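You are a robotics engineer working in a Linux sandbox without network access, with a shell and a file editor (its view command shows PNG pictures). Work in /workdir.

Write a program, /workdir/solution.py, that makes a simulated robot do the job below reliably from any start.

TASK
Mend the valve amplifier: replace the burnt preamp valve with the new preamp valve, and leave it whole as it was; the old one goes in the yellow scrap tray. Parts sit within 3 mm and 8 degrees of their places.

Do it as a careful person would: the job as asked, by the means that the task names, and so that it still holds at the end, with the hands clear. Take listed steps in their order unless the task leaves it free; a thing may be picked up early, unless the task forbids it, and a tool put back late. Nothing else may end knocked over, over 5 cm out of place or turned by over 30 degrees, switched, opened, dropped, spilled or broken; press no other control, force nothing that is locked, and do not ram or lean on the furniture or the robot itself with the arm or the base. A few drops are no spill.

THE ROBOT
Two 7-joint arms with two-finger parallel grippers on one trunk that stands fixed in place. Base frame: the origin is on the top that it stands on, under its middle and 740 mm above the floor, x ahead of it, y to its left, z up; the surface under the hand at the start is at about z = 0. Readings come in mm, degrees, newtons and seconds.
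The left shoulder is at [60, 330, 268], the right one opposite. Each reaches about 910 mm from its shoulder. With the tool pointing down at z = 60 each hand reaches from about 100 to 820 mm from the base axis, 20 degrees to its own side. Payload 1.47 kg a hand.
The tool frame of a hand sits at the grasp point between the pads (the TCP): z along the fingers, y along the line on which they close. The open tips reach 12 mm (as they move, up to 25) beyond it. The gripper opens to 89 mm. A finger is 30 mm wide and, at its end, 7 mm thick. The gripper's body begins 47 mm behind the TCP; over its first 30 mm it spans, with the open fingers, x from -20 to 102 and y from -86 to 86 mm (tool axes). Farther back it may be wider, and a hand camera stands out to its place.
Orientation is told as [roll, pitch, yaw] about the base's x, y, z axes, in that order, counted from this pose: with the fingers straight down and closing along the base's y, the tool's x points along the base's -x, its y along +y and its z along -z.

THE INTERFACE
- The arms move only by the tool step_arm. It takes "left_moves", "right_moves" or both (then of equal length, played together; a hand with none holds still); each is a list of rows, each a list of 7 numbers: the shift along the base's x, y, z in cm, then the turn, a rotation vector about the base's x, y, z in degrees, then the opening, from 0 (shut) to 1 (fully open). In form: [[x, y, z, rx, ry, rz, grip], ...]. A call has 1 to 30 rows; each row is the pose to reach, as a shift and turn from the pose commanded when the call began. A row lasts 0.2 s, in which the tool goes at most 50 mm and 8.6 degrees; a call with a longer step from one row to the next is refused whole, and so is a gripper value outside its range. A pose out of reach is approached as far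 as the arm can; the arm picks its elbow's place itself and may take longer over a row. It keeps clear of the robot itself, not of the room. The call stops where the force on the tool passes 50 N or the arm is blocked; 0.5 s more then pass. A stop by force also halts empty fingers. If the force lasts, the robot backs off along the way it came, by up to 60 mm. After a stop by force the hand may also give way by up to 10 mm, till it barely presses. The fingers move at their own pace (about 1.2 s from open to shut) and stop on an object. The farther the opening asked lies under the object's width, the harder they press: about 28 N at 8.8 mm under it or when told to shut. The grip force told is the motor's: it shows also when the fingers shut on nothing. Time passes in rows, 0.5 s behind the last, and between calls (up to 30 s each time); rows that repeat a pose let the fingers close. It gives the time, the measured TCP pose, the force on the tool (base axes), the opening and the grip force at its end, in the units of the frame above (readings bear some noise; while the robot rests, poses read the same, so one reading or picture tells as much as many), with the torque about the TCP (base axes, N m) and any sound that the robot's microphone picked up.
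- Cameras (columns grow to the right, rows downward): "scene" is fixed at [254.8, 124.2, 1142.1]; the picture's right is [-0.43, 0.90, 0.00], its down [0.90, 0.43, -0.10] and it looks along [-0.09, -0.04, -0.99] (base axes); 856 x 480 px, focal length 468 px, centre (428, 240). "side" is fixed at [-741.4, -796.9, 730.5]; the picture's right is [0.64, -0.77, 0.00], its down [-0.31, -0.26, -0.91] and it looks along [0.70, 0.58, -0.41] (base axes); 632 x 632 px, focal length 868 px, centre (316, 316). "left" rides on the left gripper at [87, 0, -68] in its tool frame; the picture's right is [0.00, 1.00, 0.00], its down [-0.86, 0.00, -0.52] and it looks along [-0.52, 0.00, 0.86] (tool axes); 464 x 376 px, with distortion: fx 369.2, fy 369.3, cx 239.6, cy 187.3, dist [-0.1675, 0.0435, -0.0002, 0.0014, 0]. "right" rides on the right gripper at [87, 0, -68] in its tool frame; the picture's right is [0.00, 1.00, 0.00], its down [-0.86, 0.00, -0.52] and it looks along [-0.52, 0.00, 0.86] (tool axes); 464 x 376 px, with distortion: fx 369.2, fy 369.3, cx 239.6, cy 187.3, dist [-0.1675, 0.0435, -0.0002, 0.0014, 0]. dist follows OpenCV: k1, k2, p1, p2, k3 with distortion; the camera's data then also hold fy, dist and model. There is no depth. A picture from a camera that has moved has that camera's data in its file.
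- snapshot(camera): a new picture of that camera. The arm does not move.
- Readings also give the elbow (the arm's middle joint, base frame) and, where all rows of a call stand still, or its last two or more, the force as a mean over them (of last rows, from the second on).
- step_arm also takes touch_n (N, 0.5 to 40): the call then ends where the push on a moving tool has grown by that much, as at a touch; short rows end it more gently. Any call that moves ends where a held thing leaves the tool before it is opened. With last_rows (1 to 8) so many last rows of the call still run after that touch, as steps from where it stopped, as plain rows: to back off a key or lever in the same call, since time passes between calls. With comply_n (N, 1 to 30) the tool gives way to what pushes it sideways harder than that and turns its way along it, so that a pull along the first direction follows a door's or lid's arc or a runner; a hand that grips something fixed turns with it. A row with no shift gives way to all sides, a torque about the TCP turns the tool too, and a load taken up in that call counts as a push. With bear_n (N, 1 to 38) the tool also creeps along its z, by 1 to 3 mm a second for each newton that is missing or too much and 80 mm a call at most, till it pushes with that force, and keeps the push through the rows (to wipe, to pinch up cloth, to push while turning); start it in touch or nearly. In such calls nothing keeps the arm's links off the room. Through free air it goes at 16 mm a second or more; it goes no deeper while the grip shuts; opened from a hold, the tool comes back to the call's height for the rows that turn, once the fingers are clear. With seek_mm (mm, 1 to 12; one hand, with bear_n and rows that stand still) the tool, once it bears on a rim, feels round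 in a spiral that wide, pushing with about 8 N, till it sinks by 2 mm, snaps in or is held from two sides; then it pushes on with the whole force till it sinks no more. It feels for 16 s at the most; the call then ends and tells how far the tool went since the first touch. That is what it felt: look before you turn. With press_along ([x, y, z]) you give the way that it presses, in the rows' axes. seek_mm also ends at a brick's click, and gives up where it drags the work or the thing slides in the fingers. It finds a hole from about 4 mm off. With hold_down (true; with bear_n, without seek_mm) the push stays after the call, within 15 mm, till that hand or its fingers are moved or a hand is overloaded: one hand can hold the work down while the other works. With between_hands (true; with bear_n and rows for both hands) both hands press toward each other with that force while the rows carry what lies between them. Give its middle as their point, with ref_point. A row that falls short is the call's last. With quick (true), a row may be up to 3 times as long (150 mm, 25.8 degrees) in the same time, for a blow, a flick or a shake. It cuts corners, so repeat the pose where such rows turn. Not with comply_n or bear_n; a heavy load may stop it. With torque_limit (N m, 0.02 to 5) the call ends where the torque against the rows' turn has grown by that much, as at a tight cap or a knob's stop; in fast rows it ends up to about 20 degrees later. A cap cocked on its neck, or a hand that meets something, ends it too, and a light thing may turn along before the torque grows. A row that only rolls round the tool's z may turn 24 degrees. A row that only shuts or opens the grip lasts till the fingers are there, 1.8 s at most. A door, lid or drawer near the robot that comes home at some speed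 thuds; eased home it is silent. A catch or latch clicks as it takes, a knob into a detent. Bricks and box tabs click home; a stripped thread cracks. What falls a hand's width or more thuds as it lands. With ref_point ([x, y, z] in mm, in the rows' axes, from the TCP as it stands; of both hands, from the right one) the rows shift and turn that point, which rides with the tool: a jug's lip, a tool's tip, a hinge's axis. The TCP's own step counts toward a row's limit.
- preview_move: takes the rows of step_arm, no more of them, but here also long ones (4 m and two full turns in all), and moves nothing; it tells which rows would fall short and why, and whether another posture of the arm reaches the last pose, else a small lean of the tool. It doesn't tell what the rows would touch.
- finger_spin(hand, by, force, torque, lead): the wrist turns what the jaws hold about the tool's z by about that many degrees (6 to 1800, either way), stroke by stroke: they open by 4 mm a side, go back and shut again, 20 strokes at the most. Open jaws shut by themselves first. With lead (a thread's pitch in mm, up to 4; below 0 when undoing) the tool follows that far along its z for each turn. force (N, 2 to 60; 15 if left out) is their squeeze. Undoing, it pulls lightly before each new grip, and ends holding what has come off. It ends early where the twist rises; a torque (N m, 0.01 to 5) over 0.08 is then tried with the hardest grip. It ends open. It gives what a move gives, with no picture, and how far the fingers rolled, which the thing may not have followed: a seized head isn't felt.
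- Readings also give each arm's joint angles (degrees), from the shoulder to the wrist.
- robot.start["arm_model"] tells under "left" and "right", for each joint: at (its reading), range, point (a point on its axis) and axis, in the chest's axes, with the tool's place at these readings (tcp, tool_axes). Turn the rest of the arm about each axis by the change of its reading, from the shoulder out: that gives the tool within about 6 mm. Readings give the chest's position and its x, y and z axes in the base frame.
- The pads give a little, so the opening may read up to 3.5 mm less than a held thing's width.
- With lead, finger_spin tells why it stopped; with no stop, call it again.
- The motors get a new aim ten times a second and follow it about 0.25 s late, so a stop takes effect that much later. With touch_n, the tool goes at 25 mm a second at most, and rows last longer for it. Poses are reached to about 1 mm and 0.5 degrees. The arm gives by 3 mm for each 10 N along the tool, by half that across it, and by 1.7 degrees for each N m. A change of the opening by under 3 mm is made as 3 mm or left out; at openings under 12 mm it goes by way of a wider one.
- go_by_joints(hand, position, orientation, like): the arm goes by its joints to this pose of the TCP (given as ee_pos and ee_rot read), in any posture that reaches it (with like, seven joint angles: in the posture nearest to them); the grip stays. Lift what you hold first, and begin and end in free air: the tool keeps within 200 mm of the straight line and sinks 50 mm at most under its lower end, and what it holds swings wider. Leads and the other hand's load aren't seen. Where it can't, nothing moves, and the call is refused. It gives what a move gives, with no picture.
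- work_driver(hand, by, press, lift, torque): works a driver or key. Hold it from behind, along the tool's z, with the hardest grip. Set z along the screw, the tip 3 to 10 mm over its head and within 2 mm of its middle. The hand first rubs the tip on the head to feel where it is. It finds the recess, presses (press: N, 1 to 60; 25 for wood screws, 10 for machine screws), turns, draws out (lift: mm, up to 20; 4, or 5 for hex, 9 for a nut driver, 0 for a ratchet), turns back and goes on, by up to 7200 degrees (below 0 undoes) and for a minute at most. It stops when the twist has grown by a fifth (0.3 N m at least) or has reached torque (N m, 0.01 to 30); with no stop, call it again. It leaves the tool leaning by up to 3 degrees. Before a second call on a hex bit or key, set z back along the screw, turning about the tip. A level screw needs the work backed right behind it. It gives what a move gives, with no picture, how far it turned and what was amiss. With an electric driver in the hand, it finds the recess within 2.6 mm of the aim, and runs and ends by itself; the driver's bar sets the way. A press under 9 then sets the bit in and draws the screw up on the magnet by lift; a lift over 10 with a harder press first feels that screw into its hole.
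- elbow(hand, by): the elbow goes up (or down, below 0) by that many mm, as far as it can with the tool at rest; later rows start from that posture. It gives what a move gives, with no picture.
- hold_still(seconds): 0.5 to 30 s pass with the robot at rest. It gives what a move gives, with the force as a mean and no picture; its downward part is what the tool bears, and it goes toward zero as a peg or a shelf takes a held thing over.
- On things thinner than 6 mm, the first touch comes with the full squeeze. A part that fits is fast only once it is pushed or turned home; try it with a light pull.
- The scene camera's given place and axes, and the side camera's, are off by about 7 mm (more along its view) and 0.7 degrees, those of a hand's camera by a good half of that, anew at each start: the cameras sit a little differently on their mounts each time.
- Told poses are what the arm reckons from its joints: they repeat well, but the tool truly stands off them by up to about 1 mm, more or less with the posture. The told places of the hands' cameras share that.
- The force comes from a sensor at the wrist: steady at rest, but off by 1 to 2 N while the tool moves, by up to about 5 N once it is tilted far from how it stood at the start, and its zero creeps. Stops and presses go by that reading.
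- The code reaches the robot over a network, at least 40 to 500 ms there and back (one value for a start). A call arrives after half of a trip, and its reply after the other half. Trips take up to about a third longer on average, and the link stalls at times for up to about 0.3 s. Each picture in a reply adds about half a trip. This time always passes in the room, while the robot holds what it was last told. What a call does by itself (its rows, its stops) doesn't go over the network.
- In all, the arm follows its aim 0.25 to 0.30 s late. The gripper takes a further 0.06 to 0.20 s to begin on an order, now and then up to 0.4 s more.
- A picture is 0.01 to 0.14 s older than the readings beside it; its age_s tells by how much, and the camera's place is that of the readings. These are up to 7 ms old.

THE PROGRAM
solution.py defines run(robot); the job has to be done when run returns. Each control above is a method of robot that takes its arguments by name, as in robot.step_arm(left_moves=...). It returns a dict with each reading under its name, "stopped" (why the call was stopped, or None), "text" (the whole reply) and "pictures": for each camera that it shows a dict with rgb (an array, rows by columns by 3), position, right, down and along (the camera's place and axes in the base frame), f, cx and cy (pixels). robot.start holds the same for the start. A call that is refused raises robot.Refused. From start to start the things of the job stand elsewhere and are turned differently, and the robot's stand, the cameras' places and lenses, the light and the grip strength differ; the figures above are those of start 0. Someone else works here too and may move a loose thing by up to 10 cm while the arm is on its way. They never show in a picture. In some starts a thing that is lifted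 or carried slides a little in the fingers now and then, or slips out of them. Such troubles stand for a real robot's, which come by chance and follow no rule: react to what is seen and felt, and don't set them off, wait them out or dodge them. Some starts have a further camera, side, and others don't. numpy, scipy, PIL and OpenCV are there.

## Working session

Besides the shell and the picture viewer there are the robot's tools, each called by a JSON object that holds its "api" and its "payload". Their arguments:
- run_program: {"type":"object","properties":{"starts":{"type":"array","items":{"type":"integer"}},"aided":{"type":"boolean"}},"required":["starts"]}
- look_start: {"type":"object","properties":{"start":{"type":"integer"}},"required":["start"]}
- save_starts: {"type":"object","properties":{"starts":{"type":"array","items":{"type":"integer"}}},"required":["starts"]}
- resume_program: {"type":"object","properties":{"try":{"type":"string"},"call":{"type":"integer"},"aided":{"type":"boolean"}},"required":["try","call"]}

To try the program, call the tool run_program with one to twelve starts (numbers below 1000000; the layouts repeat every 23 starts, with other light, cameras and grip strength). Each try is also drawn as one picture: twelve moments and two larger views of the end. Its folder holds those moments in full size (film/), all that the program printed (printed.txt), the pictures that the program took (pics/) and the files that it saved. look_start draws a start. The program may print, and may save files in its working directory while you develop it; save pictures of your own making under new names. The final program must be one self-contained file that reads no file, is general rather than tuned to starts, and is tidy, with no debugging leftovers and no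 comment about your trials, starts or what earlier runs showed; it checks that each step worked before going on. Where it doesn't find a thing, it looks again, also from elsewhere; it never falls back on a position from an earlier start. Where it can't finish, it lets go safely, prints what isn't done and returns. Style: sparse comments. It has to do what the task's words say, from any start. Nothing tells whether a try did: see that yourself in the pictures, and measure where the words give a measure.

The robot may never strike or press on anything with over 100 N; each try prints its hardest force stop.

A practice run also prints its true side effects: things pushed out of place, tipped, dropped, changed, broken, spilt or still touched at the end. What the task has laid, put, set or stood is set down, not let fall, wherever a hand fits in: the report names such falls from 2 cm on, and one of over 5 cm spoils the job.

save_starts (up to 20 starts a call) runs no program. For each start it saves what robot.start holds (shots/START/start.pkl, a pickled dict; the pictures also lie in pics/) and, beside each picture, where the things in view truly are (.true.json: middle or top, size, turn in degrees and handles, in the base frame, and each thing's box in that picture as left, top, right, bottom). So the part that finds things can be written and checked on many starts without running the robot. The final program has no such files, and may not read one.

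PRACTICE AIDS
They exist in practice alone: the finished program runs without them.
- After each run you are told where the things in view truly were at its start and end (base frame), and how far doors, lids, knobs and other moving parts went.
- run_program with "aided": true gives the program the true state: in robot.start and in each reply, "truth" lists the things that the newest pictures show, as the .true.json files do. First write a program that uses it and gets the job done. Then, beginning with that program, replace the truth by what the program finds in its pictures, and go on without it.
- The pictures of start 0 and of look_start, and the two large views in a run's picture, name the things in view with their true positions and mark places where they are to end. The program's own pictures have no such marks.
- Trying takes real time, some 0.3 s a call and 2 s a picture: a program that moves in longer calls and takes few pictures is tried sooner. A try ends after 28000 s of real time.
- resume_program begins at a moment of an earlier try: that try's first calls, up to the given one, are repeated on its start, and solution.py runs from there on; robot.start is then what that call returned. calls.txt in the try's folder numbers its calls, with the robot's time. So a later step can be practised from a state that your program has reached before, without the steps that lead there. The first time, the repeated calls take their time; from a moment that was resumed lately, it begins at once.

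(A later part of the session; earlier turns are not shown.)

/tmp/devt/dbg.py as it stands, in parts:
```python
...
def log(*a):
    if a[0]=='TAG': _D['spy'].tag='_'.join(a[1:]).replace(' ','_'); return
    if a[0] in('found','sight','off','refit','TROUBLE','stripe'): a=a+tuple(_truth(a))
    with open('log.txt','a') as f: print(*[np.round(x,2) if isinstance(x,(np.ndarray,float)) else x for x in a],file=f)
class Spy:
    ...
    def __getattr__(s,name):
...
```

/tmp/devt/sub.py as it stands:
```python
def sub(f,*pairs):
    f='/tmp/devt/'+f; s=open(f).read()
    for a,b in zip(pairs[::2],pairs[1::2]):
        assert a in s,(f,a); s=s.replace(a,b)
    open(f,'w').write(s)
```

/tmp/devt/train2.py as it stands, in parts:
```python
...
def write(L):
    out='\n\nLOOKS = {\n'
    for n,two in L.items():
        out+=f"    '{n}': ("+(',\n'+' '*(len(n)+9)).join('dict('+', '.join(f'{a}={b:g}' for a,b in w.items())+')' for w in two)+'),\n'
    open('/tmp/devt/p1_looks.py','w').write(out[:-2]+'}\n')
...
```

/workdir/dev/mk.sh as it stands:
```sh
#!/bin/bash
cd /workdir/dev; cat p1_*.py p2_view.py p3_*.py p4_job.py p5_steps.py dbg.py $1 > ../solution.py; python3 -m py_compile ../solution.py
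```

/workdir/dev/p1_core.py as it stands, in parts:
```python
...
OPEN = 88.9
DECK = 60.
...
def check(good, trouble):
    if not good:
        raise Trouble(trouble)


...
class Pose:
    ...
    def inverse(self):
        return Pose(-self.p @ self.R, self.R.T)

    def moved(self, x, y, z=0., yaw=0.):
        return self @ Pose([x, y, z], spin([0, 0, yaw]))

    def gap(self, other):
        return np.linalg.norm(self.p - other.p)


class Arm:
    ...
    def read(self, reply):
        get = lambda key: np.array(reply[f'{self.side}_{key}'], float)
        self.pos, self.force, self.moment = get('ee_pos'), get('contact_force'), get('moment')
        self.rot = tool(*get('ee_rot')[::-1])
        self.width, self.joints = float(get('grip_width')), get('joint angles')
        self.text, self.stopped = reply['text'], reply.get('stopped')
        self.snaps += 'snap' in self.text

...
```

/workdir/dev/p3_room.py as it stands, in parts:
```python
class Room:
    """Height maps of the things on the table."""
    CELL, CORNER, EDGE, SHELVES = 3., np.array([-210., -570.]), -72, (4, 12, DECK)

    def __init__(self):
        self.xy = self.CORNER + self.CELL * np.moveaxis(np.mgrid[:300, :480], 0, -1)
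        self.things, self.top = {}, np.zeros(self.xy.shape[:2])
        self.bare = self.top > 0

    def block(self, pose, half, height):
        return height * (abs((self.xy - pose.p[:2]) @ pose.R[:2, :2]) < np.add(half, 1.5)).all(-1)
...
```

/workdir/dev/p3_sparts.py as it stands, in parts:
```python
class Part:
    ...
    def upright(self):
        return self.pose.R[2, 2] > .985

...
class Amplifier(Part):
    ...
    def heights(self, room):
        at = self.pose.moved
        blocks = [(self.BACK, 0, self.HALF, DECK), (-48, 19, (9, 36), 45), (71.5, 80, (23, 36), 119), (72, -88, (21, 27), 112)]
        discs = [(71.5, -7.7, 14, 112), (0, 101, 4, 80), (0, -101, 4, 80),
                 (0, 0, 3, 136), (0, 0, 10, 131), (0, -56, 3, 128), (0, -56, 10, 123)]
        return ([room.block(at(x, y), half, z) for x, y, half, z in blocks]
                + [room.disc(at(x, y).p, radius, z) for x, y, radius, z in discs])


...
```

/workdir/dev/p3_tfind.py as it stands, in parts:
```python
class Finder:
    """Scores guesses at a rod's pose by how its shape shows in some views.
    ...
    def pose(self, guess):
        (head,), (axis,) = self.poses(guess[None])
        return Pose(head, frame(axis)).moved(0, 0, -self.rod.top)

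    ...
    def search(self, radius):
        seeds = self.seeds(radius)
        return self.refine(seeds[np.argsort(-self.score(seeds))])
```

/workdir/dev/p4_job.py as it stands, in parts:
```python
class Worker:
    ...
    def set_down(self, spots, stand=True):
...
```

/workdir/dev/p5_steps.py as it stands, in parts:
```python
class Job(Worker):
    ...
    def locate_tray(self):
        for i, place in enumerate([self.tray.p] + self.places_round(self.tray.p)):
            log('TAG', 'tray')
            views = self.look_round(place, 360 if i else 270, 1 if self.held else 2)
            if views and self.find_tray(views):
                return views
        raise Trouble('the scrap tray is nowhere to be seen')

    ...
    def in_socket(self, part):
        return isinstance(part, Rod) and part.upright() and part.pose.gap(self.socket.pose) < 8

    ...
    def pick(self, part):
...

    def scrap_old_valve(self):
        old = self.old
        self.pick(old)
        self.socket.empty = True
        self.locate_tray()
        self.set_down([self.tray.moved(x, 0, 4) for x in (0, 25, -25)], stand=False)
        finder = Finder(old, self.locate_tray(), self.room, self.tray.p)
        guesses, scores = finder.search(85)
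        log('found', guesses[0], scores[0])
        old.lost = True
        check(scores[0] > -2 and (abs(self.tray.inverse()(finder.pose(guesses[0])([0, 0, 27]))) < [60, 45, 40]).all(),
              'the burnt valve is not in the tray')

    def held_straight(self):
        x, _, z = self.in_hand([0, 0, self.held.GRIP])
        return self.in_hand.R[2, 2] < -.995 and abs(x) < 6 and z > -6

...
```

View /tmp/m1.png

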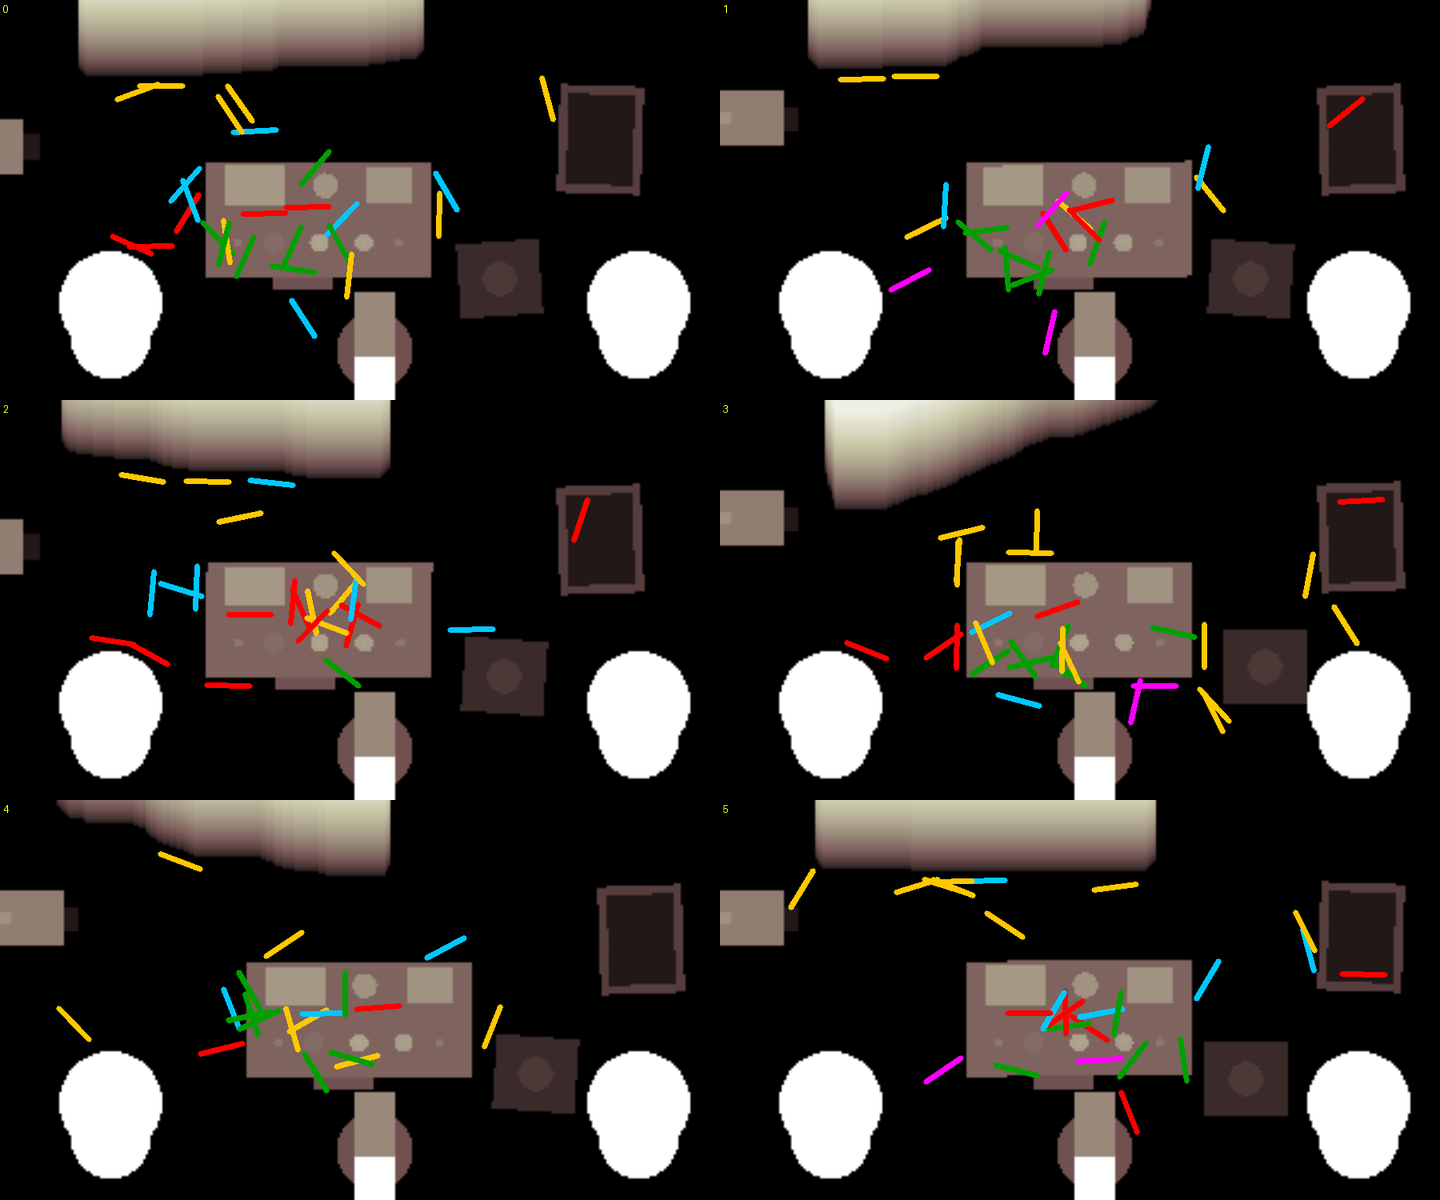

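```bash
cd /workdir/runs; for s in 273 274 277 278 281; do echo == $s; grep -E '^(PLAN|DROP|TROUBLE|found|grasp)' 044_start$s/log.txt | grep -A4 -E 'DROP burnt' | cut -c1-160; done; echo; for d in 02[6-8]_* 03[1-5]_* 040_*; do grep -B1 -A1 'left the tool' $d/log.txt | grep -E 'left the tool' | cut -c1-60 | sed "s/^/$d /"; grep -A12 'left the tool' $d/log.txt | grep -m1 -E 'snap (cage|shield|burnt|new)' ; done
```

```text
== 273
DROP burnt valve [267.2, -282.1, 78.4]
TROUBLE the arm was stopped on its way
found [ 306.62 -267.44    4.     21.82   90.  ] 2.41 | T [294.0, -272.0, 15.0] -71.0 90
grasp 213.02 29 [ 298.78 -270.58   34.43] [ -30.24   -5.83 -155.56] 42.0
found [ 276.08 -276.45    4.     34.83   90.  ] 5.05
== 274
== 277
DROP burnt valve [268.2, -329.8, 82.8]
TROUBLE the arm was stopped on its way
found [ 271.32 -354.23    4.    319.83   90.  ] 5.13 | T [261.0, -347.0, 15.0] -126.0 90
grasp 277.09 39 [ 246.87 -333.59   31.5 ] [  0.     0.   139.83] 42.0
found [ 265.6  -342.67    4.    273.75   90.  ] 6.41
== 278
DROP burnt valve [254.2, -10.9, 183.4]
TROUBLE the arm was stopped on its way
found [278.82  -5.98   0.   114.38  90.  ] 3.4 | T [285.0, -20.0, 11.0] -158.0 90
grasp 274.05 72.0 [288.46 -15.33  28.85] [-3.19 14.77 24.24] 42.0
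found [ 269.79 -259.32    4.    127.03   90.  ] 4.69
== 281
DROP burnt valve [306.2, -332.0, 127.6]
TROUBLE the arm was stopped on its way
found [ 247.73 -342.04    4.    284.45   90.  ] 4.45 | T [245.0, -330.0, 15.0] -165.0 90
grasp 241.16 32 [ 248.38 -336.19   34.39] [  4.24   5.47 104.34] 42.0
found [ 274.42 -341.05    4.    284.62   90.  ] 6.06

026_start46 27 step l t 39.4 [135.4, 19.9, 228.5] [0.0, 0.0, 90.1] F [-0
31 snap cage_far
026_start54 29 step l t 45.3 [271.1, 441.1, 191.2] [0.0, 0.3, 90.3] F [0
34 snap cage_far
027_start78 134 step l t 221.5 [241.5, 199.6, 148.0] [-0.2, 0.0, 33.6] F
139 snap shield_far
027_start82 154 step l t 297.2 [255.0, 531.6, 163.8] [-0.2, 0.0, 90.0] F
159 snap cage_far
031_start200 27 step l t 46.2 [135.1, 19.6, 275.8] [0.1, 0.0, 89.9] F [-0
031_start200 190 step l t 344.0 [232.7, 283.7, 247.2] [0.0, -0.3, 89.6] F
31 snap cage_far
031_start202 204 step l t 334.0 [291.0, 489.6, 164.3] [-0.1, -0.1, 90.2] 
031_start202 223 step l t 362.4 [290.6, 488.2, 215.7] [0.0, 0.0, 90.5] F 
208 snap cage_far
031_start203 27 step l t 39.7 [135.5, 19.7, 223.8] [-0.1, 0.1, 90.1] F [0
031_start203 204 step l t 338.8 [290.8, 488.3, 151.6] [-0.2, 0.1, 90.0] F
31 snap cage_far
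031_start207 44 step l t 78.5 [286.1, 238.1, 96.8] [0.2, 0.0, 60.1] F [-0
50 snap shield_far
031_start210 29 step l t 53.3 [254.5, 531.4, 142.2] [0.0, 0.0, 90.0] F [0
34 snap cage_far
033_start233 185 step l t 291.2 [257.5, 526.0, 141.6] [0.0, 0.1, 89.4] F 
189 snap cage_far
033_start234 27 step l t 39.8 [135.2, 70.0, 222.5] [0.1, 0.0, 90.1] F [-0
31 snap cage_far
034_start244 27 step l t 40.9 [135.5, 20.2, 227.6] [-0.2, 0.1, 90.1] F [-
31 snap cage_far
034_start258 181 step l t 294.8 [249.7, 362.8, 182.7] [-0.4, -0.4, 90.4] 
185 snap cage_far
035_start250 185 step l t 309.0 [253.6, 359.2, 222.1] [-0.2, -0.2, 90.0] 
189 snap cage_far
035_start256 151 step l t 263.3 [234.1, 245.9, 147.6] [-0.1, -0.1, 64.4] 
156 snap shield_far
040_start268 124 step l t 198.9 [230.8, 212.8, 133.0] [-0.1, 0.1, 50.6] F
129 snap shield_far
```

```bash
cd /workdir/dev; python3 - <<'E'
from sub import sub
s=open('p5_steps.py').read()
a=s.index('    def scrap_old_valve'); b=s.index('    def held_straight')
s=s[:a]+'''    def scrapped(self):
        finder = Finder(self.old, self.locate_tray(), self.room, self.tray.p)
        guesses, scores = finder.search(85)
        log('found', guesses[0], scores[0])
        return scores[0] > -2 and (abs(self.tray.inverse()(finder.pose(guesses[0])([0, 0, 27]))) < [60, 45, 40]).all()

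    def scrap_old_valve(self):
        if not (self.socket.empty and self.scrapped()):
            self.pick(self.old)
            self.socket.empty = True
            self.locate_tray()
            self.set_down([self.tray.moved(x, 0, 4) for x in (0, 25, -25)], stand=False)
            self.old.lost = True
            check(self.scrapped(), 'the burnt valve is not in the tray')

'''+s[b:]
open('p5_steps.py','w').write(s)
sub('p3_sparts.py',"(0, 0, 3, 136), (0, 0, 10, 131),","(0, self.SOCKET, 10, DECK + 8),\n                 (0, 0, 3, 136), (0, 0, 10, 131),","(0, -101, 4, 80),\n                 (0, self","(0, -101, 4, 80), (0, self")
sub('p3_room.py',"(4, 12, DECK)","(4, 12, DECK, DECK + 8)")
sub('p5_steps.py',"part.upright() and part.pose.gap(self.socket.pose) < 8","part.upright() and part.pose.gap(self.socket.pose.moved(0, 0, 4)) < 9")
E
grep -n -A2 "discs = " p3_sparts.py
cat > hook_cage.py <<'E'

def hook(job):
    rng=np.random.default_rng(int(job.robot.start['pictures']['left']['rgb'].sum()))
    spy=job.robot; real=spy.__getattr__('step_arm')
    k=int(rng.integers(0,2))
    plan=[['cage',k,int(rng.integers(14,30)) if k else int(rng.integers(17,33))]]
    log('PLAN',plan); st=dict(last=None,count={})
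    def step(**kw):
        part=job.held; rows=kw['left_moves']
        if part is not st['last'] and part: st['count'][part.name]=st['count'].get(part.name,-1)+1
        st['last']=part
        for pl in plan:
            if part and pl[0]==part.name and st['count'][part.name]>=pl[1] and len(kw)==1 and rows[0][6]==0 and len(rows)>2:
                if pl[2]>=len(rows): pl[2]-=len(rows); continue
                k=pl[2]; plan.remove(pl)
                rows=rows[:k]+[r[:6]+[(part.span+12)/OPEN] for r in (rows+rows[-1:]*2)[k:k+2]]
                real(left_moves=rows); o=real(left_moves=[[0,0,0,0,0,0,0]]); log('DROP',part.name,o['left_ee_pos'])
                return dict(o,stopped='left the tool')
        return real(**kw)
    spy.step_arm=step
    job.take_shield_off=job.fit_new_valve=job.put_shield_on=lambda:None
    job.scrap_old_valve=lambda:log('EMPTY TRAY',job.scrapped())
E
./mk.sh hook_cage.py
```

```text
46:        discs = [(71.5, -7.7, 14, 112), (0, 101, 4, 80), (0, -101, 4, 80), (0, self.SOCKET, 10, DECK + 8),
47-                 (0, 0, 3, 136), (0, 0, 10, 131), (0, -56, 3, 128), (0, -56, 10, 123)]
48-        return ([room.block(at(x, y), half, z) for x, y, half, z in blocks]
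```

{"api": "run_program", "payload": {"starts": [282,283,284,285,286,287,288,289,290,291,292,293], "aided": true}}

```text
start 282: the program ran to its end; ended at 141 s after 85 calls; force stops 0; side effects: none; picture: runs/045_start282/film.png
truly, at the start (base frame, mm): new preamp valve middle [83.0, -166.0, 39.0], turned -61.0 degrees; power valve middle [135.0, 70.0, 100.0], turned -90.0 degrees; rectifier valve middle [135.0, 14.0, 96.0], turned -90.0 degrees; valve shield middle [135.0, 126.0, 89.0], turned -90.0 degrees; valve cage middle [135.0, 70.0, 115.0], turned -90.0 degrees; yellow scrap tray top [265.0, -282.0, 4.0], turned 90.0 degrees; blue mini plug middle [374.0, -138.0, 5.0], turned 90.0 degrees; blue mini plug middle [374.0, -172.0, 5.0], turned 90.0 degrees; amplifier leaflet middle [457.0, 176.0, 133.0], turned -93.0 degrees; blue mini plug middle [374.0, -102.0, 5.0], turned 90.0 degrees; blue mini plug middle [374.0, -208.0, 5.0], turned 90.0 degrees; blue mini plug middle [374.0, -242.0, 5.0], turned 90.0 degrees; blue harness lead middle [449.0, -119.0, 2.0]; blue harness lead middle [449.0, -189.0, 2.0]; blue mini plug middle [374.0, -278.0, 5.0], turned 90.0 degrees; blue harness lead middle [449.0, -259.0, 2.0]
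truly, at the end (base frame, mm): new preamp valve middle [83.0, -166.0, 39.0], turned -61.0 degrees; power valve middle [135.0, 70.0, 100.0], turned -90.0 degrees; rectifier valve middle [135.0, 14.0, 96.0], turned -90.0 degrees; valve shield middle [135.0, 126.0, 89.0], turned -90.0 degrees; valve cage middle [135.0, 70.0, 115.0], turned -90.0 degrees; yellow scrap tray top [265.0, -282.0, 4.0], turned 90.0 degrees; valve amplifier middle [158.0, 70.0, 59.0], turned -90.0 degrees; spare valve board middle [110.0, -146.0, 11.0], turned -102.0 degrees; amplifier leaflet middle [457.0, 176.0, 133.0], turned -93.0 degrees; blue mini plug middle [374.0, -102.0, 5.0], turned 90.0 degrees; blue mini plug middle [374.0, -138.0, 5.0], turned 90.0 degrees
Trouble: the arm was stopped on its way.
The amplifier is mended.

start 283: the program ran to its end; ended at 425 s after 245 calls; force stops 0; side effects: none; picture: runs/045_start283/film.png
truly, at the start (base frame, mm): new preamp valve middle [67.0, -219.0, 39.0], turned -20.0 degrees; power valve middle [135.0, 20.0, 100.0], turned -90.0 degrees; rectifier valve middle [135.0, -36.0, 96.0], turned -90.0 degrees; valve shield middle [135.0, 76.0, 89.0], turned -90.0 degrees; valve cage middle [135.0, 20.0, 115.0], turned -90.0 degrees; yellow scrap tray top [265.0, -332.0, 4.0], turned 90.0 degrees; amplifier leaflet middle [456.0, 154.0, 133.0], turned -69.0 degrees; blue mini plug middle [374.0, -152.0, 5.0], turned 90.0 degrees; blue harness lead middle [449.0, -170.0, 2.0]; blue mini plug middle [374.0, -222.0, 5.0], turned 90.0 degrees; blue mini plug middle [374.0, -258.0, 5.0], turned 90.0 degrees; blue mini plug middle [374.0, -188.0, 5.0], turned 90.0 degrees; blue mini plug middle [374.0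, -292.0, 5.0], turned 90.0 degrees; yellow scrap tray middle [265.0, -332.0, 13.0], turned -90.0 degrees; blue mini plug middle [374.0, -328.0, 5.0], turned 90.0 degrees; valve amplifier middle [158.0, 20.0, 59.0], turned -90.0 degrees
truly, at the end (base frame, mm): new preamp valve middle [67.0, -219.0, 39.0], turned -20.0 degrees; power valve middle [135.0, 20.0, 100.0], turned -90.0 degrees; rectifier valve middle [135.0, -36.0, 96.0], turned -90.0 degrees; valve shield middle [135.0, 76.0, 89.0], turned -90.0 degrees; valve cage middle [210.0, 244.0, 109.0], turned -91.0 degrees; burnt preamp valve middle [135.0, 76.0, 89.0], turned -90.0 degrees; yellow scrap tray top [265.0, -332.0, 4.0], turned 90.0 degrees; red mini plug middle [374.0, 512.0, 5.0], turned 90.0 degrees; red mini plug middle [374.0, 548.0, 5.0], turned 90.0 degrees; red mini plug middle [374.0, 582.0, 5.0], turned 90.0 degrees
Trouble: the arm was stopped on its way.
Trouble: the cage is nowhere to be seen standing or lying flat.
Trouble: the cage is nowhere to be seen standing or lying flat.
Trouble: the cage is nowhere to be seen standing or lying flat.
Trouble: the cage is nowhere to be seen standing or lying flat.
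Trouble: the cage is nowhere to be seen standing or lying flat.
Not done: take the cage off, take the shield off, put the burnt valve in the scrap tray, fit the new valve, put the shield back, put the cage back.

start 284: the program ran to its end; ended at 359 s after 232 calls; force stops 0; side effects: none; picture: runs/045_start284/film.png
truly, at the start (base frame, mm): new preamp valve middle [145.0, -181.0, 39.0], turned 73.0 degrees; power valve middle [135.0, 20.0, 100.0], turned -90.0 degrees; rectifier valve middle [135.0, -36.0, 96.0], turned -90.0 degrees; valve shield middle [135.0, 76.0, 89.0], turned -90.0 degrees; valve cage middle [135.0, 20.0, 115.0], turned -90.0 degrees; yellow scrap tray top [265.0, -332.0, 4.0], turned 90.0 degrees; amplifier leaflet middle [449.0, 138.0, 133.0], turned -91.0 degrees; valve amplifier middle [158.0, 20.0, 59.0], turned -90.0 degrees; blue mini plug middle [374.0, -222.0, 5.0], turned 90.0 degrees; blue mini plug middle [374.0, -258.0, 5.0], turned 90.0 degrees; blue mini plug middle [374.0, -188.0, 5.0], turned 90.0 degrees; blue mini plug middle [374.0, -292.0, 5.0], turned 90.0 degrees; yellow scrap tray middle [265.0, -332.0, 13.0], turned -90.0 degrees; blue mini plug middle [374.0, -152.0, 5.0], turned 90.0 degrees; blue mini plug middle [374.0, -328.0, 5.0], turned 90.0 degrees; blue harness lead middle [449.0, -239.0, 2.0]
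truly, at the end (base frame, mm): new preamp valve middle [145.0, -181.0, 39.0], turned 73.0 degrees; power valve middle [135.0, 20.0, 100.0], turned -90.0 degrees; rectifier valve middle [135.0, -36.0, 96.0], turned -90.0 degrees; valve shield middle [135.0, 76.0, 89.0], turned -90.0 degrees; valve cage middle [50.0, 204.0, 47.0], turned -166.0 degrees; burnt preamp valve middle [135.0, 76.0, 89.0], turned -90.0 degrees; yellow scrap tray top [265.0, -332.0, 4.0], turned 90.0 degrees; valve amplifier middle [158.0, 20.0, 59.0], turned -90.0 degrees; blue mini plug middle [374.0, -152.0, 5.0], turned 90.0 degrees; blue mini plug middle [374.0, -188.0, 5.0], turned 90.0 degrees; amplifier leaflet middle [449.0, 138.0, 133.0], turned -91.0 degrees; blue mini plug middle [374.0, -222.0, 5.0], turned 90.0 degrees; blue harness lead middle [449.0, -169.0, 2.0]; blue mini plug middle [374.0, -258.0, 5.0], turned 90.0 degrees; blue mini plug middle [374.0, -292.0, 5.0], turned 90.0 degrees; blue harness lead middle [449.0, -239.0, 2.0]
Trouble: the arm was stopped on its way.
Trouble: the cage is nowhere to be seen standing or lying flat.
Trouble: the cage is nowhere to be seen standing or lying flat.
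Trouble: the cage is nowhere to be seen standing or lying flat.
Trouble: the cage is nowhere to be seen standing or lying flat.
Trouble: the cage is nowhere to be seen standing or lying flat.
Not done: take the cage off, take the shield off, put the burnt valve in the scrap tray, fit the new valve, put the shield back, put the cage back.

start 285: the program ran to its end; ended at 306 s after 159 calls; force stops 0; side effects: none; picture: runs/045_start285/film.png
truly, at the start (base frame, mm): new preamp valve middle [69.0, -158.0, 39.0], turned 141.0 degrees; power valve middle [135.0, 20.0, 100.0], turned -90.0 degrees; rectifier valve middle [135.0, -36.0, 96.0], turned -90.0 degrees; valve shield middle [135.0, 76.0, 89.0], turned -90.0 degrees; valve cage middle [135.0, 20.0, 115.0], turned -90.0 degrees; yellow scrap tray top [265.0, -332.0, 4.0], turned 90.0 degrees; amplifier leaflet middle [462.0, 165.0, 133.0], turned -102.0 degrees; blue mini plug middle [374.0, -328.0, 5.0], turned 90.0 degrees; blue mini plug middle [374.0, -292.0, 5.0], turned 90.0 degrees; blue mini plug middle [374.0, -258.0, 5.0], turned 90.0 degrees; yellow scrap tray middle [265.0, -332.0, 13.0], turned -90.0 degrees; blue mini plug middle [374.0, -222.0, 5.0], turned 90.0 degrees; blue harness lead middle [449.0, -309.0, 2.0]; blue mini plug middle [374.0, -188.0, 5.0], turned 90.0 degrees; blue harness lead middle [449.0, -239.0, 2.0]; blue mini plug middle [374.0, -152.0, 5.0], turned 90.0 degrees
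truly, at the end (base frame, mm): new preamp valve middle [69.0, -158.0, 39.0], turned 141.0 degrees; power valve middle [135.0, 20.0, 100.0], turned -90.0 degrees; rectifier valve middle [135.0, -36.0, 96.0], turned -90.0 degrees; valve shield middle [135.0, 76.0, 89.0], turned -90.0 degrees; valve cage middle [135.0, 20.0, 115.0], turned -90.0 degrees; yellow scrap tray top [265.0, -332.0, 4.0], turned 90.0 degrees; valve amplifier middle [158.0, 20.0, 59.0], turned -90.0 degrees; spare valve board middle [96.0, -199.0, 11.0], turned -93.0 degrees; amplifier leaflet middle [462.0, 165.0, 133.0], turned -102.0 degrees; blue mini plug middle [374.0, -152.0, 5.0], turned 90.0 degrees; blue mini plug middle [374.0, -188.0, 5.0], turned 90.0 degrees
Trouble: the arm was stopped on its way.
The amplifier is mended.

start 286: the program ran to its end; ended at 374 s after 192 calls; force stops 0; side effects: none; picture: runs/045_start286/film.png
truly, at the start (base frame, mm): new preamp valve middle [43.0, -174.0, 27.0], turned 100.0 degrees; valve cage middle [135.0, 70.0, 115.0], turned -90.0 degrees; yellow scrap tray top [265.0, -282.0, 4.0], turned 90.0 degrees; amplifier leaflet middle [445.0, 136.0, 133.0], turned -90.0 degrees; valve amplifier middle [158.0, 70.0, 59.0], turned -90.0 degrees; blue mini plug middle [374.0, -138.0, 5.0], turned 90.0 degrees; blue mini plug middle [374.0, -102.0, 5.0], turned 90.0 degrees; blue mini plug middle [374.0, -172.0, 5.0], turned 90.0 degrees; blue mini plug middle [374.0, -208.0, 5.0], turned 90.0 degrees; blue harness lead middle [449.0, -119.0, 2.0]; blue mini plug middle [374.0, -242.0, 5.0], turned 90.0 degrees; blue harness lead middle [449.0, -189.0, 2.0]; blue mini plug middle [374.0, -278.0, 5.0], turned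 90.0 degrees; blue harness lead middle [449.0, -259.0, 2.0]; yellow scrap tray middle [265.0, -282.0, 13.0], turned -90.0 degrees
truly, at the end (base frame, mm): new preamp valve middle [43.0, -174.0, 27.0], turned 100.0 degrees; valve cage middle [135.0, 70.0, 115.0], turned -90.0 degrees; yellow scrap tray top [265.0, -282.0, 4.0], turned 90.0 degrees; valve amplifier middle [158.0, 70.0, 59.0], turned -90.0 degrees; amplifier leaflet middle [473.0, 130.0, 133.0], turned -97.0 degrees; spare valve board middle [98.0, -213.0, 11.0], turned -103.0 degrees
Trouble: the arm was stopped on its way.
Trouble: the arm was stopped on its way.
The amplifier is mended.

start 287: the program ran to its end; ended at 358 s after 222 calls; force stops 0; side effects: none; picture: runs/045_start287/film.png
truly, at the start (base frame, mm): new preamp valve middle [158.0, -254.0, 39.0], turned 90.0 degrees; valve cage middle [135.0, 20.0, 115.0], turned -90.0 degrees; yellow scrap tray top [265.0, -332.0, 4.0], turned 90.0 degrees; amplifier leaflet middle [452.0, 173.0, 133.0], turned -104.0 degrees; valve amplifier middle [158.0, 20.0, 59.0], turned -90.0 degrees; blue mini plug middle [374.0, -152.0, 5.0], turned 90.0 degrees; blue harness lead middle [449.0, -170.0, 2.0]; blue mini plug middle [374.0, -188.0, 5.0], turned 90.0 degrees; blue mini plug middle [374.0, -222.0, 5.0], turned 90.0 degrees; blue harness lead middle [449.0, -240.0, 2.0]; blue mini plug middle [374.0, -328.0, 5.0], turned 90.0 degrees; blue mini plug middle [374.0, -292.0, 5.0], turned 90.0 degrees; blue mini plug middle [374.0, -258.0, 5.0], turned 90.0 degrees; yellow scrap tray middle [265.0, -332.0, 13.0], turned -90.0 degrees; blue harness lead middle [449.0, -310.0, 2.0]
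truly, at the end (base frame, mm): new preamp valve middle [158.0, -254.0, 39.0], turned 90.0 degrees; power valve middle [135.0, 20.0, 100.0], turned -90.0 degrees; rectifier valve middle [135.0, -36.0, 96.0], turned -90.0 degrees; valve shield middle [135.0, 76.0, 89.0], turned -90.0 degrees; valve cage middle [304.0, 315.0, 33.0], turned -90.0 degrees; yellow scrap tray top [265.0, -332.0, 4.0], turned 90.0 degrees
Trouble: the arm was stopped on its way.
Trouble: the arm was stopped on its way.
Trouble: the cage is nowhere to be seen standing or lying flat.
Trouble: the cage is nowhere to be seen standing or lying flat.
Trouble: the cage is nowhere to be seen standing or lying flat.
Trouble: the cage is nowhere to be seen standing or lying flat.
Not done: take the cage off, take the shield off, put the burnt valve in the scrap tray, fit the new valve, put the shield back, put the cage back.

start 288: the program ran to its end; ended at 252 s after 151 calls; force stops 0; side effects: none; picture: runs/045_start288/film.png
truly, at the start (base frame, mm): new preamp valve middle [143.0, -159.0, 27.0], turned 72.0 degrees; valve cage middle [135.0, 20.0, 115.0], turned -90.0 degrees; yellow scrap tray top [265.0, -332.0, 4.0], turned 90.0 degrees; amplifier leaflet middle [447.0, 134.0, 133.0], turned -90.0 degrees; valve amplifier middle [158.0, 20.0, 59.0], turned -90.0 degrees; blue mini plug middle [374.0, -222.0, 5.0], turned 90.0 degrees; blue mini plug middle [374.0, -258.0, 5.0], turned 90.0 degrees; blue mini plug middle [374.0, -188.0, 5.0], turned 90.0 degrees; blue mini plug middle [374.0, -292.0, 5.0], turned 90.0 degrees; blue mini plug middle [374.0, -152.0, 5.0], turned 90.0 degrees; yellow scrap tray middle [265.0, -332.0, 13.0], turned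 -90.0 degrees; blue mini plug middle [374.0, -328.0, 5.0], turned 90.0 degrees; blue harness lead middle [449.0, -239.0, 2.0]; blue harness lead middle [449.0, -169.0, 2.0]; blue harness lead middle [449.0, -309.0, 2.0]
truly, at the end (base frame, mm): new preamp valve middle [143.0, -159.0, 27.0], turned 72.0 degrees; valve cage middle [135.0, 20.0, 115.0], turned -90.0 degrees; yellow scrap tray top [265.0, -332.0, 4.0], turned 90.0 degrees; valve amplifier middle [158.0, 20.0, 59.0], turned -90.0 degrees; spare valve board middle [88.0, -187.0, 11.0], turned -88.0 degrees; amplifier leaflet middle [447.0, 134.0, 133.0], turned -90.0 degrees; blue mini plug middle [374.0, -152.0, 5.0], turned 90.0 degrees; blue mini plug middle [374.0, -188.0, 5.0], turned 90.0 degrees
Trouble: the arm was stopped on its way.
The amplifier is mended.

start 289: the program ran to its end; ended at 231 s after 202 calls; force stops 0; side effects: none; picture: runs/045_start289/film.png
truly, at the start (base frame, mm): new preamp valve middle [120.0, -114.0, 39.0], turned -14.0 degrees; valve cage middle [135.0, 70.0, 115.0], turned -90.0 degrees; yellow scrap tray top [265.0, -282.0, 4.0], turned 90.0 degrees; amplifier leaflet middle [458.0, 159.0, 133.0], turned -72.0 degrees; valve amplifier middle [158.0, 70.0, 59.0], turned -90.0 degrees
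truly, at the end (base frame, mm): new preamp valve middle [120.0, -114.0, 39.0], turned -14.0 degrees; power valve middle [135.0, 70.0, 100.0], turned -90.0 degrees; rectifier valve middle [135.0, 14.0, 96.0], turned -90.0 degrees; valve shield middle [135.0, 126.0, 89.0], turned -90.0 degrees; valve cage middle [289.0, 239.0, 33.0], turned -72.0 degrees; burnt preamp valve middle [135.0, 126.0, 89.0], turned -90.0 degrees; yellow scrap tray top [265.0, -282.0, 4.0], turned 90.0 degrees; valve amplifier middle [158.0, 70.0, 59.0], turned -90.0 degrees; amplifier leaflet middle [478.0, 161.0, 133.0], turned -75.0 degrees
Trouble: the arm was stopped on its way.
Trouble: the cage is out of reach.
Trouble: the cage is out of reach.
Trouble: the cage is out of reach.
Trouble: the cage is out of reach.
Trouble: the cage is out of reach.
Not done: take the cage off, take the shield off, put the burnt valve in the scrap tray, fit the new valve, put the shield back, put the cage back.

start 290: the program ran to its end; ended at 548 s after 256 calls; force stops 0; side effects: am cage is still touched; picture: runs/045_start290/film.png
truly, at the start (base frame, mm): new preamp valve middle [117.0, -235.0, 39.0], turned 1.0 degrees; power valve middle [135.0, 20.0, 100.0], turned -90.0 degrees; rectifier valve middle [135.0, -36.0, 96.0], turned -90.0 degrees; valve shield middle [135.0, 76.0, 89.0], turned -90.0 degrees; valve cage middle [135.0, 20.0, 115.0], turned -90.0 degrees; yellow scrap tray top [265.0, -332.0, 4.0], turned 90.0 degrees; amplifier leaflet middle [447.0, 83.0, 133.0], turned -87.0 degrees; blue mini plug middle [374.0, -292.0, 5.0], turned 90.0 degrees; blue mini plug middle [374.0, -258.0, 5.0], turned 90.0 degrees; blue mini plug middle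 [374.0, -328.0, 5.0], turned 90.0 degrees; blue mini plug middle [374.0, -222.0, 5.0], turned 90.0 degrees; blue mini plug middle [374.0, -188.0, 5.0], turned 90.0 degrees; blue harness lead middle [449.0, -309.0, 2.0]; blue harness lead middle [449.0, -239.0, 2.0]; yellow scrap tray middle [265.0, -332.0, 13.0], turned -90.0 degrees; blue mini plug middle [374.0, -152.0, 5.0], turned 90.0 degrees
truly, at the end (base frame, mm): new preamp valve middle [117.0, -235.0, 39.0], turned 1.0 degrees; power valve middle [135.0, 20.0, 100.0], turned -90.0 degrees; rectifier valve middle [135.0, -36.0, 96.0], turned -90.0 degrees; valve shield middle [135.0, 76.0, 89.0], turned -90.0 degrees; valve cage middle [186.0, 298.0, 63.0], turned -92.0 degrees; burnt preamp valve middle [135.0, 76.0, 89.0], turned -90.0 degrees; yellow scrap tray top [265.0, -332.0, 4.0], turned 90.0 degrees; red mini plug middle [374.0, 512.0, 5.0], turned 90.0 degrees; red mini plug middle [374.0, 548.0, 5.0], turned 90.0 degrees; red mini plug middle [374.0, 582.0, 5.0], turned 90.0 degrees
Trouble: the arm was stopped on its way.
Trouble: the cage is nowhere to be seen standing or lying flat.
Trouble: the cage is nowhere to be seen standing or lying flat.
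Trouble: the cage is nowhere to be seen standing or lying flat.
Trouble: the cage is nowhere to be seen standing or lying flat.
Trouble: the cage is nowhere to be seen standing or lying flat.
Not done: put the cage back.

start 291: the program ran to its end; ended at 369 s after 230 calls; force stops 0; side effects: none; picture: runs/045_start291/film.png
truly, at the start (base frame, mm): new preamp valve middle [104.0, -179.0, 39.0], turned -86.0 degrees; valve cage middle [135.0, 20.0, 115.0], turned -90.0 degrees; yellow scrap tray top [265.0, -332.0, 4.0], turned 90.0 degrees; amplifier leaflet middle [466.0, 103.0, 133.0], turned -92.0 degrees; blue mini plug middle [374.0, -292.0, 5.0], turned 90.0 degrees; blue mini plug middle [374.0, -328.0, 5.0], turned 90.0 degrees; blue mini plug middle [374.0, -258.0, 5.0], turned 90.0 degrees; yellow scrap tray middle [265.0, -332.0, 13.0], turned -90.0 degrees; blue mini plug middle [374.0, -222.0, 5.0], turned 90.0 degrees; blue harness lead middle [449.0, -309.0, 2.0]; blue mini plug middle [374.0, -188.0, 5.0], turned 90.0 degrees; blue harness lead middle [449.0, -239.0, 2.0]; blue mini plug middle [374.0, -152.0, 5.0], turned 90.0 degrees; valve amplifier middle [158.0, 20.0, 59.0], turned -90.0 degrees; blue harness lead middle [449.0, -169.0, 2.0]; spare valve board middle [109.0, -214.0, 11.0], turned -80.0 degrees
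truly, at the end (base frame, mm): new preamp valve middle [104.0, -179.0, 39.0], turned -86.0 degrees; power valve middle [135.0, 20.0, 100.0], turned -90.0 degrees; rectifier valve middle [135.0, -36.0, 96.0], turned -90.0 degrees; valve shield middle [135.0, 76.0, 89.0], turned -90.0 degrees; valve cage middle [78.0, 207.0, 49.0], turned -175.0 degrees; burnt preamp valve middle [135.0, 76.0, 89.0], turned -90.0 degrees; yellow scrap tray top [265.0, -332.0, 4.0], turned 90.0 degrees; valve amplifier middle [158.0, 20.0, 59.0], turned -90.0 degrees; blue mini plug middle [374.0, -152.0, 5.0], turned 90.0 degrees; amplifier leaflet middle [466.0, 103.0, 133.0], turned -92.0 degrees; blue mini plug middle [374.0, -188.0, 5.0], turned 90.0 degrees; blue mini plug middle [374.0, -222.0, 5.0], turned 90.0 degrees; blue harness lead middle [449.0, -169.0, 2.0]; blue mini plug middle [374.0, -258.0, 5.0], turned 90.0 degrees; blue harness lead middle [449.0, -239.0, 2.0]; blue mini plug middle [374.0, -292.0, 5.0], turned 90.0 degrees
Trouble: the arm was stopped on its way.
Trouble: the cage is nowhere to be seen standing or lying flat.
Trouble: the cage is nowhere to be seen standing or lying flat.
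Trouble: the cage is nowhere to be seen standing or lying flat.
Trouble: the cage is nowhere to be seen standing or lying flat.
Trouble: the cage is nowhere to be seen standing or lying flat.
Not done: take the cage off, take the shield off, put the burnt valve in the scrap tray, fit the new valve, put the shield back, put the cage back.

start 292: the program ran to its end; ended at 138 s after 85 calls; force stops 0; side effects: none; picture: runs/045_start292/film.png
truly, at the start (base frame, mm): new preamp valve middle [156.0, -268.0, 27.0], turned -16.0 degrees; power valve middle [135.0, 20.0, 100.0], turned -90.0 degrees; rectifier valve middle [135.0, -36.0, 96.0], turned -90.0 degrees; valve cage middle [135.0, 20.0, 115.0], turned -90.0 degrees; yellow scrap tray top [265.0, -332.0, 4.0], turned 90.0 degrees; amplifier leaflet middle [456.0, 192.0, 133.0], turned -95.0 degrees; blue mini plug middle [374.0, -222.0, 5.0], turned 90.0 degrees; blue mini plug middle [374.0, -258.0, 5.0], turned 90.0 degrees; blue mini plug middle [374.0, -188.0, 5.0], turned 90.0 degrees; valve amplifier middle [158.0, 20.0, 59.0], turned -90.0 degrees; blue mini plug middle [374.0, -292.0, 5.0], turned 90.0 degrees; blue mini plug middle [374.0, -152.0, 5.0], turned 90.0 degrees; yellow scrap tray middle [265.0, -332.0, 13.0], turned -90.0 degrees; blue harness lead middle [449.0, -170.0, 2.0]; blue mini plug middle [374.0, -328.0, 5.0], turned 90.0 degrees
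truly, at the end (base frame, mm): new preamp valve middle [156.0, -268.0, 27.0], turned -16.0 degrees; power valve middle [135.0, 20.0, 100.0], turned -90.0 degrees; rectifier valve middle [135.0, -36.0, 96.0], turned -90.0 degrees; valve cage middle [135.0, 20.0, 115.0], turned -90.0 degrees; yellow scrap tray top [265.0, -332.0, 4.0], turned 90.0 degrees; valve amplifier middle [158.0, 20.0, 59.0], turned -90.0 degrees; spare valve board middle [100.0, -210.0, 11.0], turned -90.0 degrees; amplifier leaflet middle [456.0, 192.0, 133.0], turned -95.0 degrees; blue mini plug middle [374.0, -152.0, 5.0], turned 90.0 degrees; blue mini plug middle [374.0, -188.0, 5.0], turned 90.0 degrees
Trouble: the arm was stopped on its way.
The amplifier is mended.

start 293: the program ran to its end; ended at 170 s after 116 calls; force stops 0; side effects: none; picture: runs/045_start293/film.png
truly, at the start (base frame, mm): new preamp valve middle [131.0, -238.0, 39.0], turned 111.0 degrees; valve cage middle [135.0, 20.0, 115.0], turned -90.0 degrees; yellow scrap tray top [265.0, -332.0, 4.0], turned 90.0 degrees; amplifier leaflet middle [445.0, 134.0, 133.0], turned -94.0 degrees; yellow scrap tray middle [265.0, -332.0, 13.0], turned -90.0 degrees; blue mini plug middle [374.0, -258.0, 5.0], turned 90.0 degrees; blue mini plug middle [374.0, -292.0, 5.0], turned 90.0 degrees
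truly, at the end (base frame, mm): new preamp valve middle [131.0, -238.0, 39.0], turned 111.0 degrees; valve cage middle [143.0, 45.0, 119.0], turned -89.0 degrees; yellow scrap tray top [265.0, -332.0, 4.0], turned 90.0 degrees; valve amplifier middle [158.0, 20.0, 59.0], turned -90.0 degrees; amplifier leaflet middle [445.0, 134.0, 133.0], turned -94.0 degrees; spare valve board middle [116.0, -203.0, 11.0], turned -80.0 degrees; blue mini plug middle [374.0, -152.0, 5.0], turned 90.0 degrees
Trouble: the arm was stopped on its way.
Trouble: the amplifier is not to be seen.
Trouble: the amplifier is not to be seen.
Trouble: the amplifier is not to be seen.
Trouble: the amplifier is not to be seen.
Trouble: the amplifier is not to be seen.
Not done: take the cage off, take the shield off, put the burnt valve in the scrap tray, fit the new valve, put the shield back, put the cage back.
```

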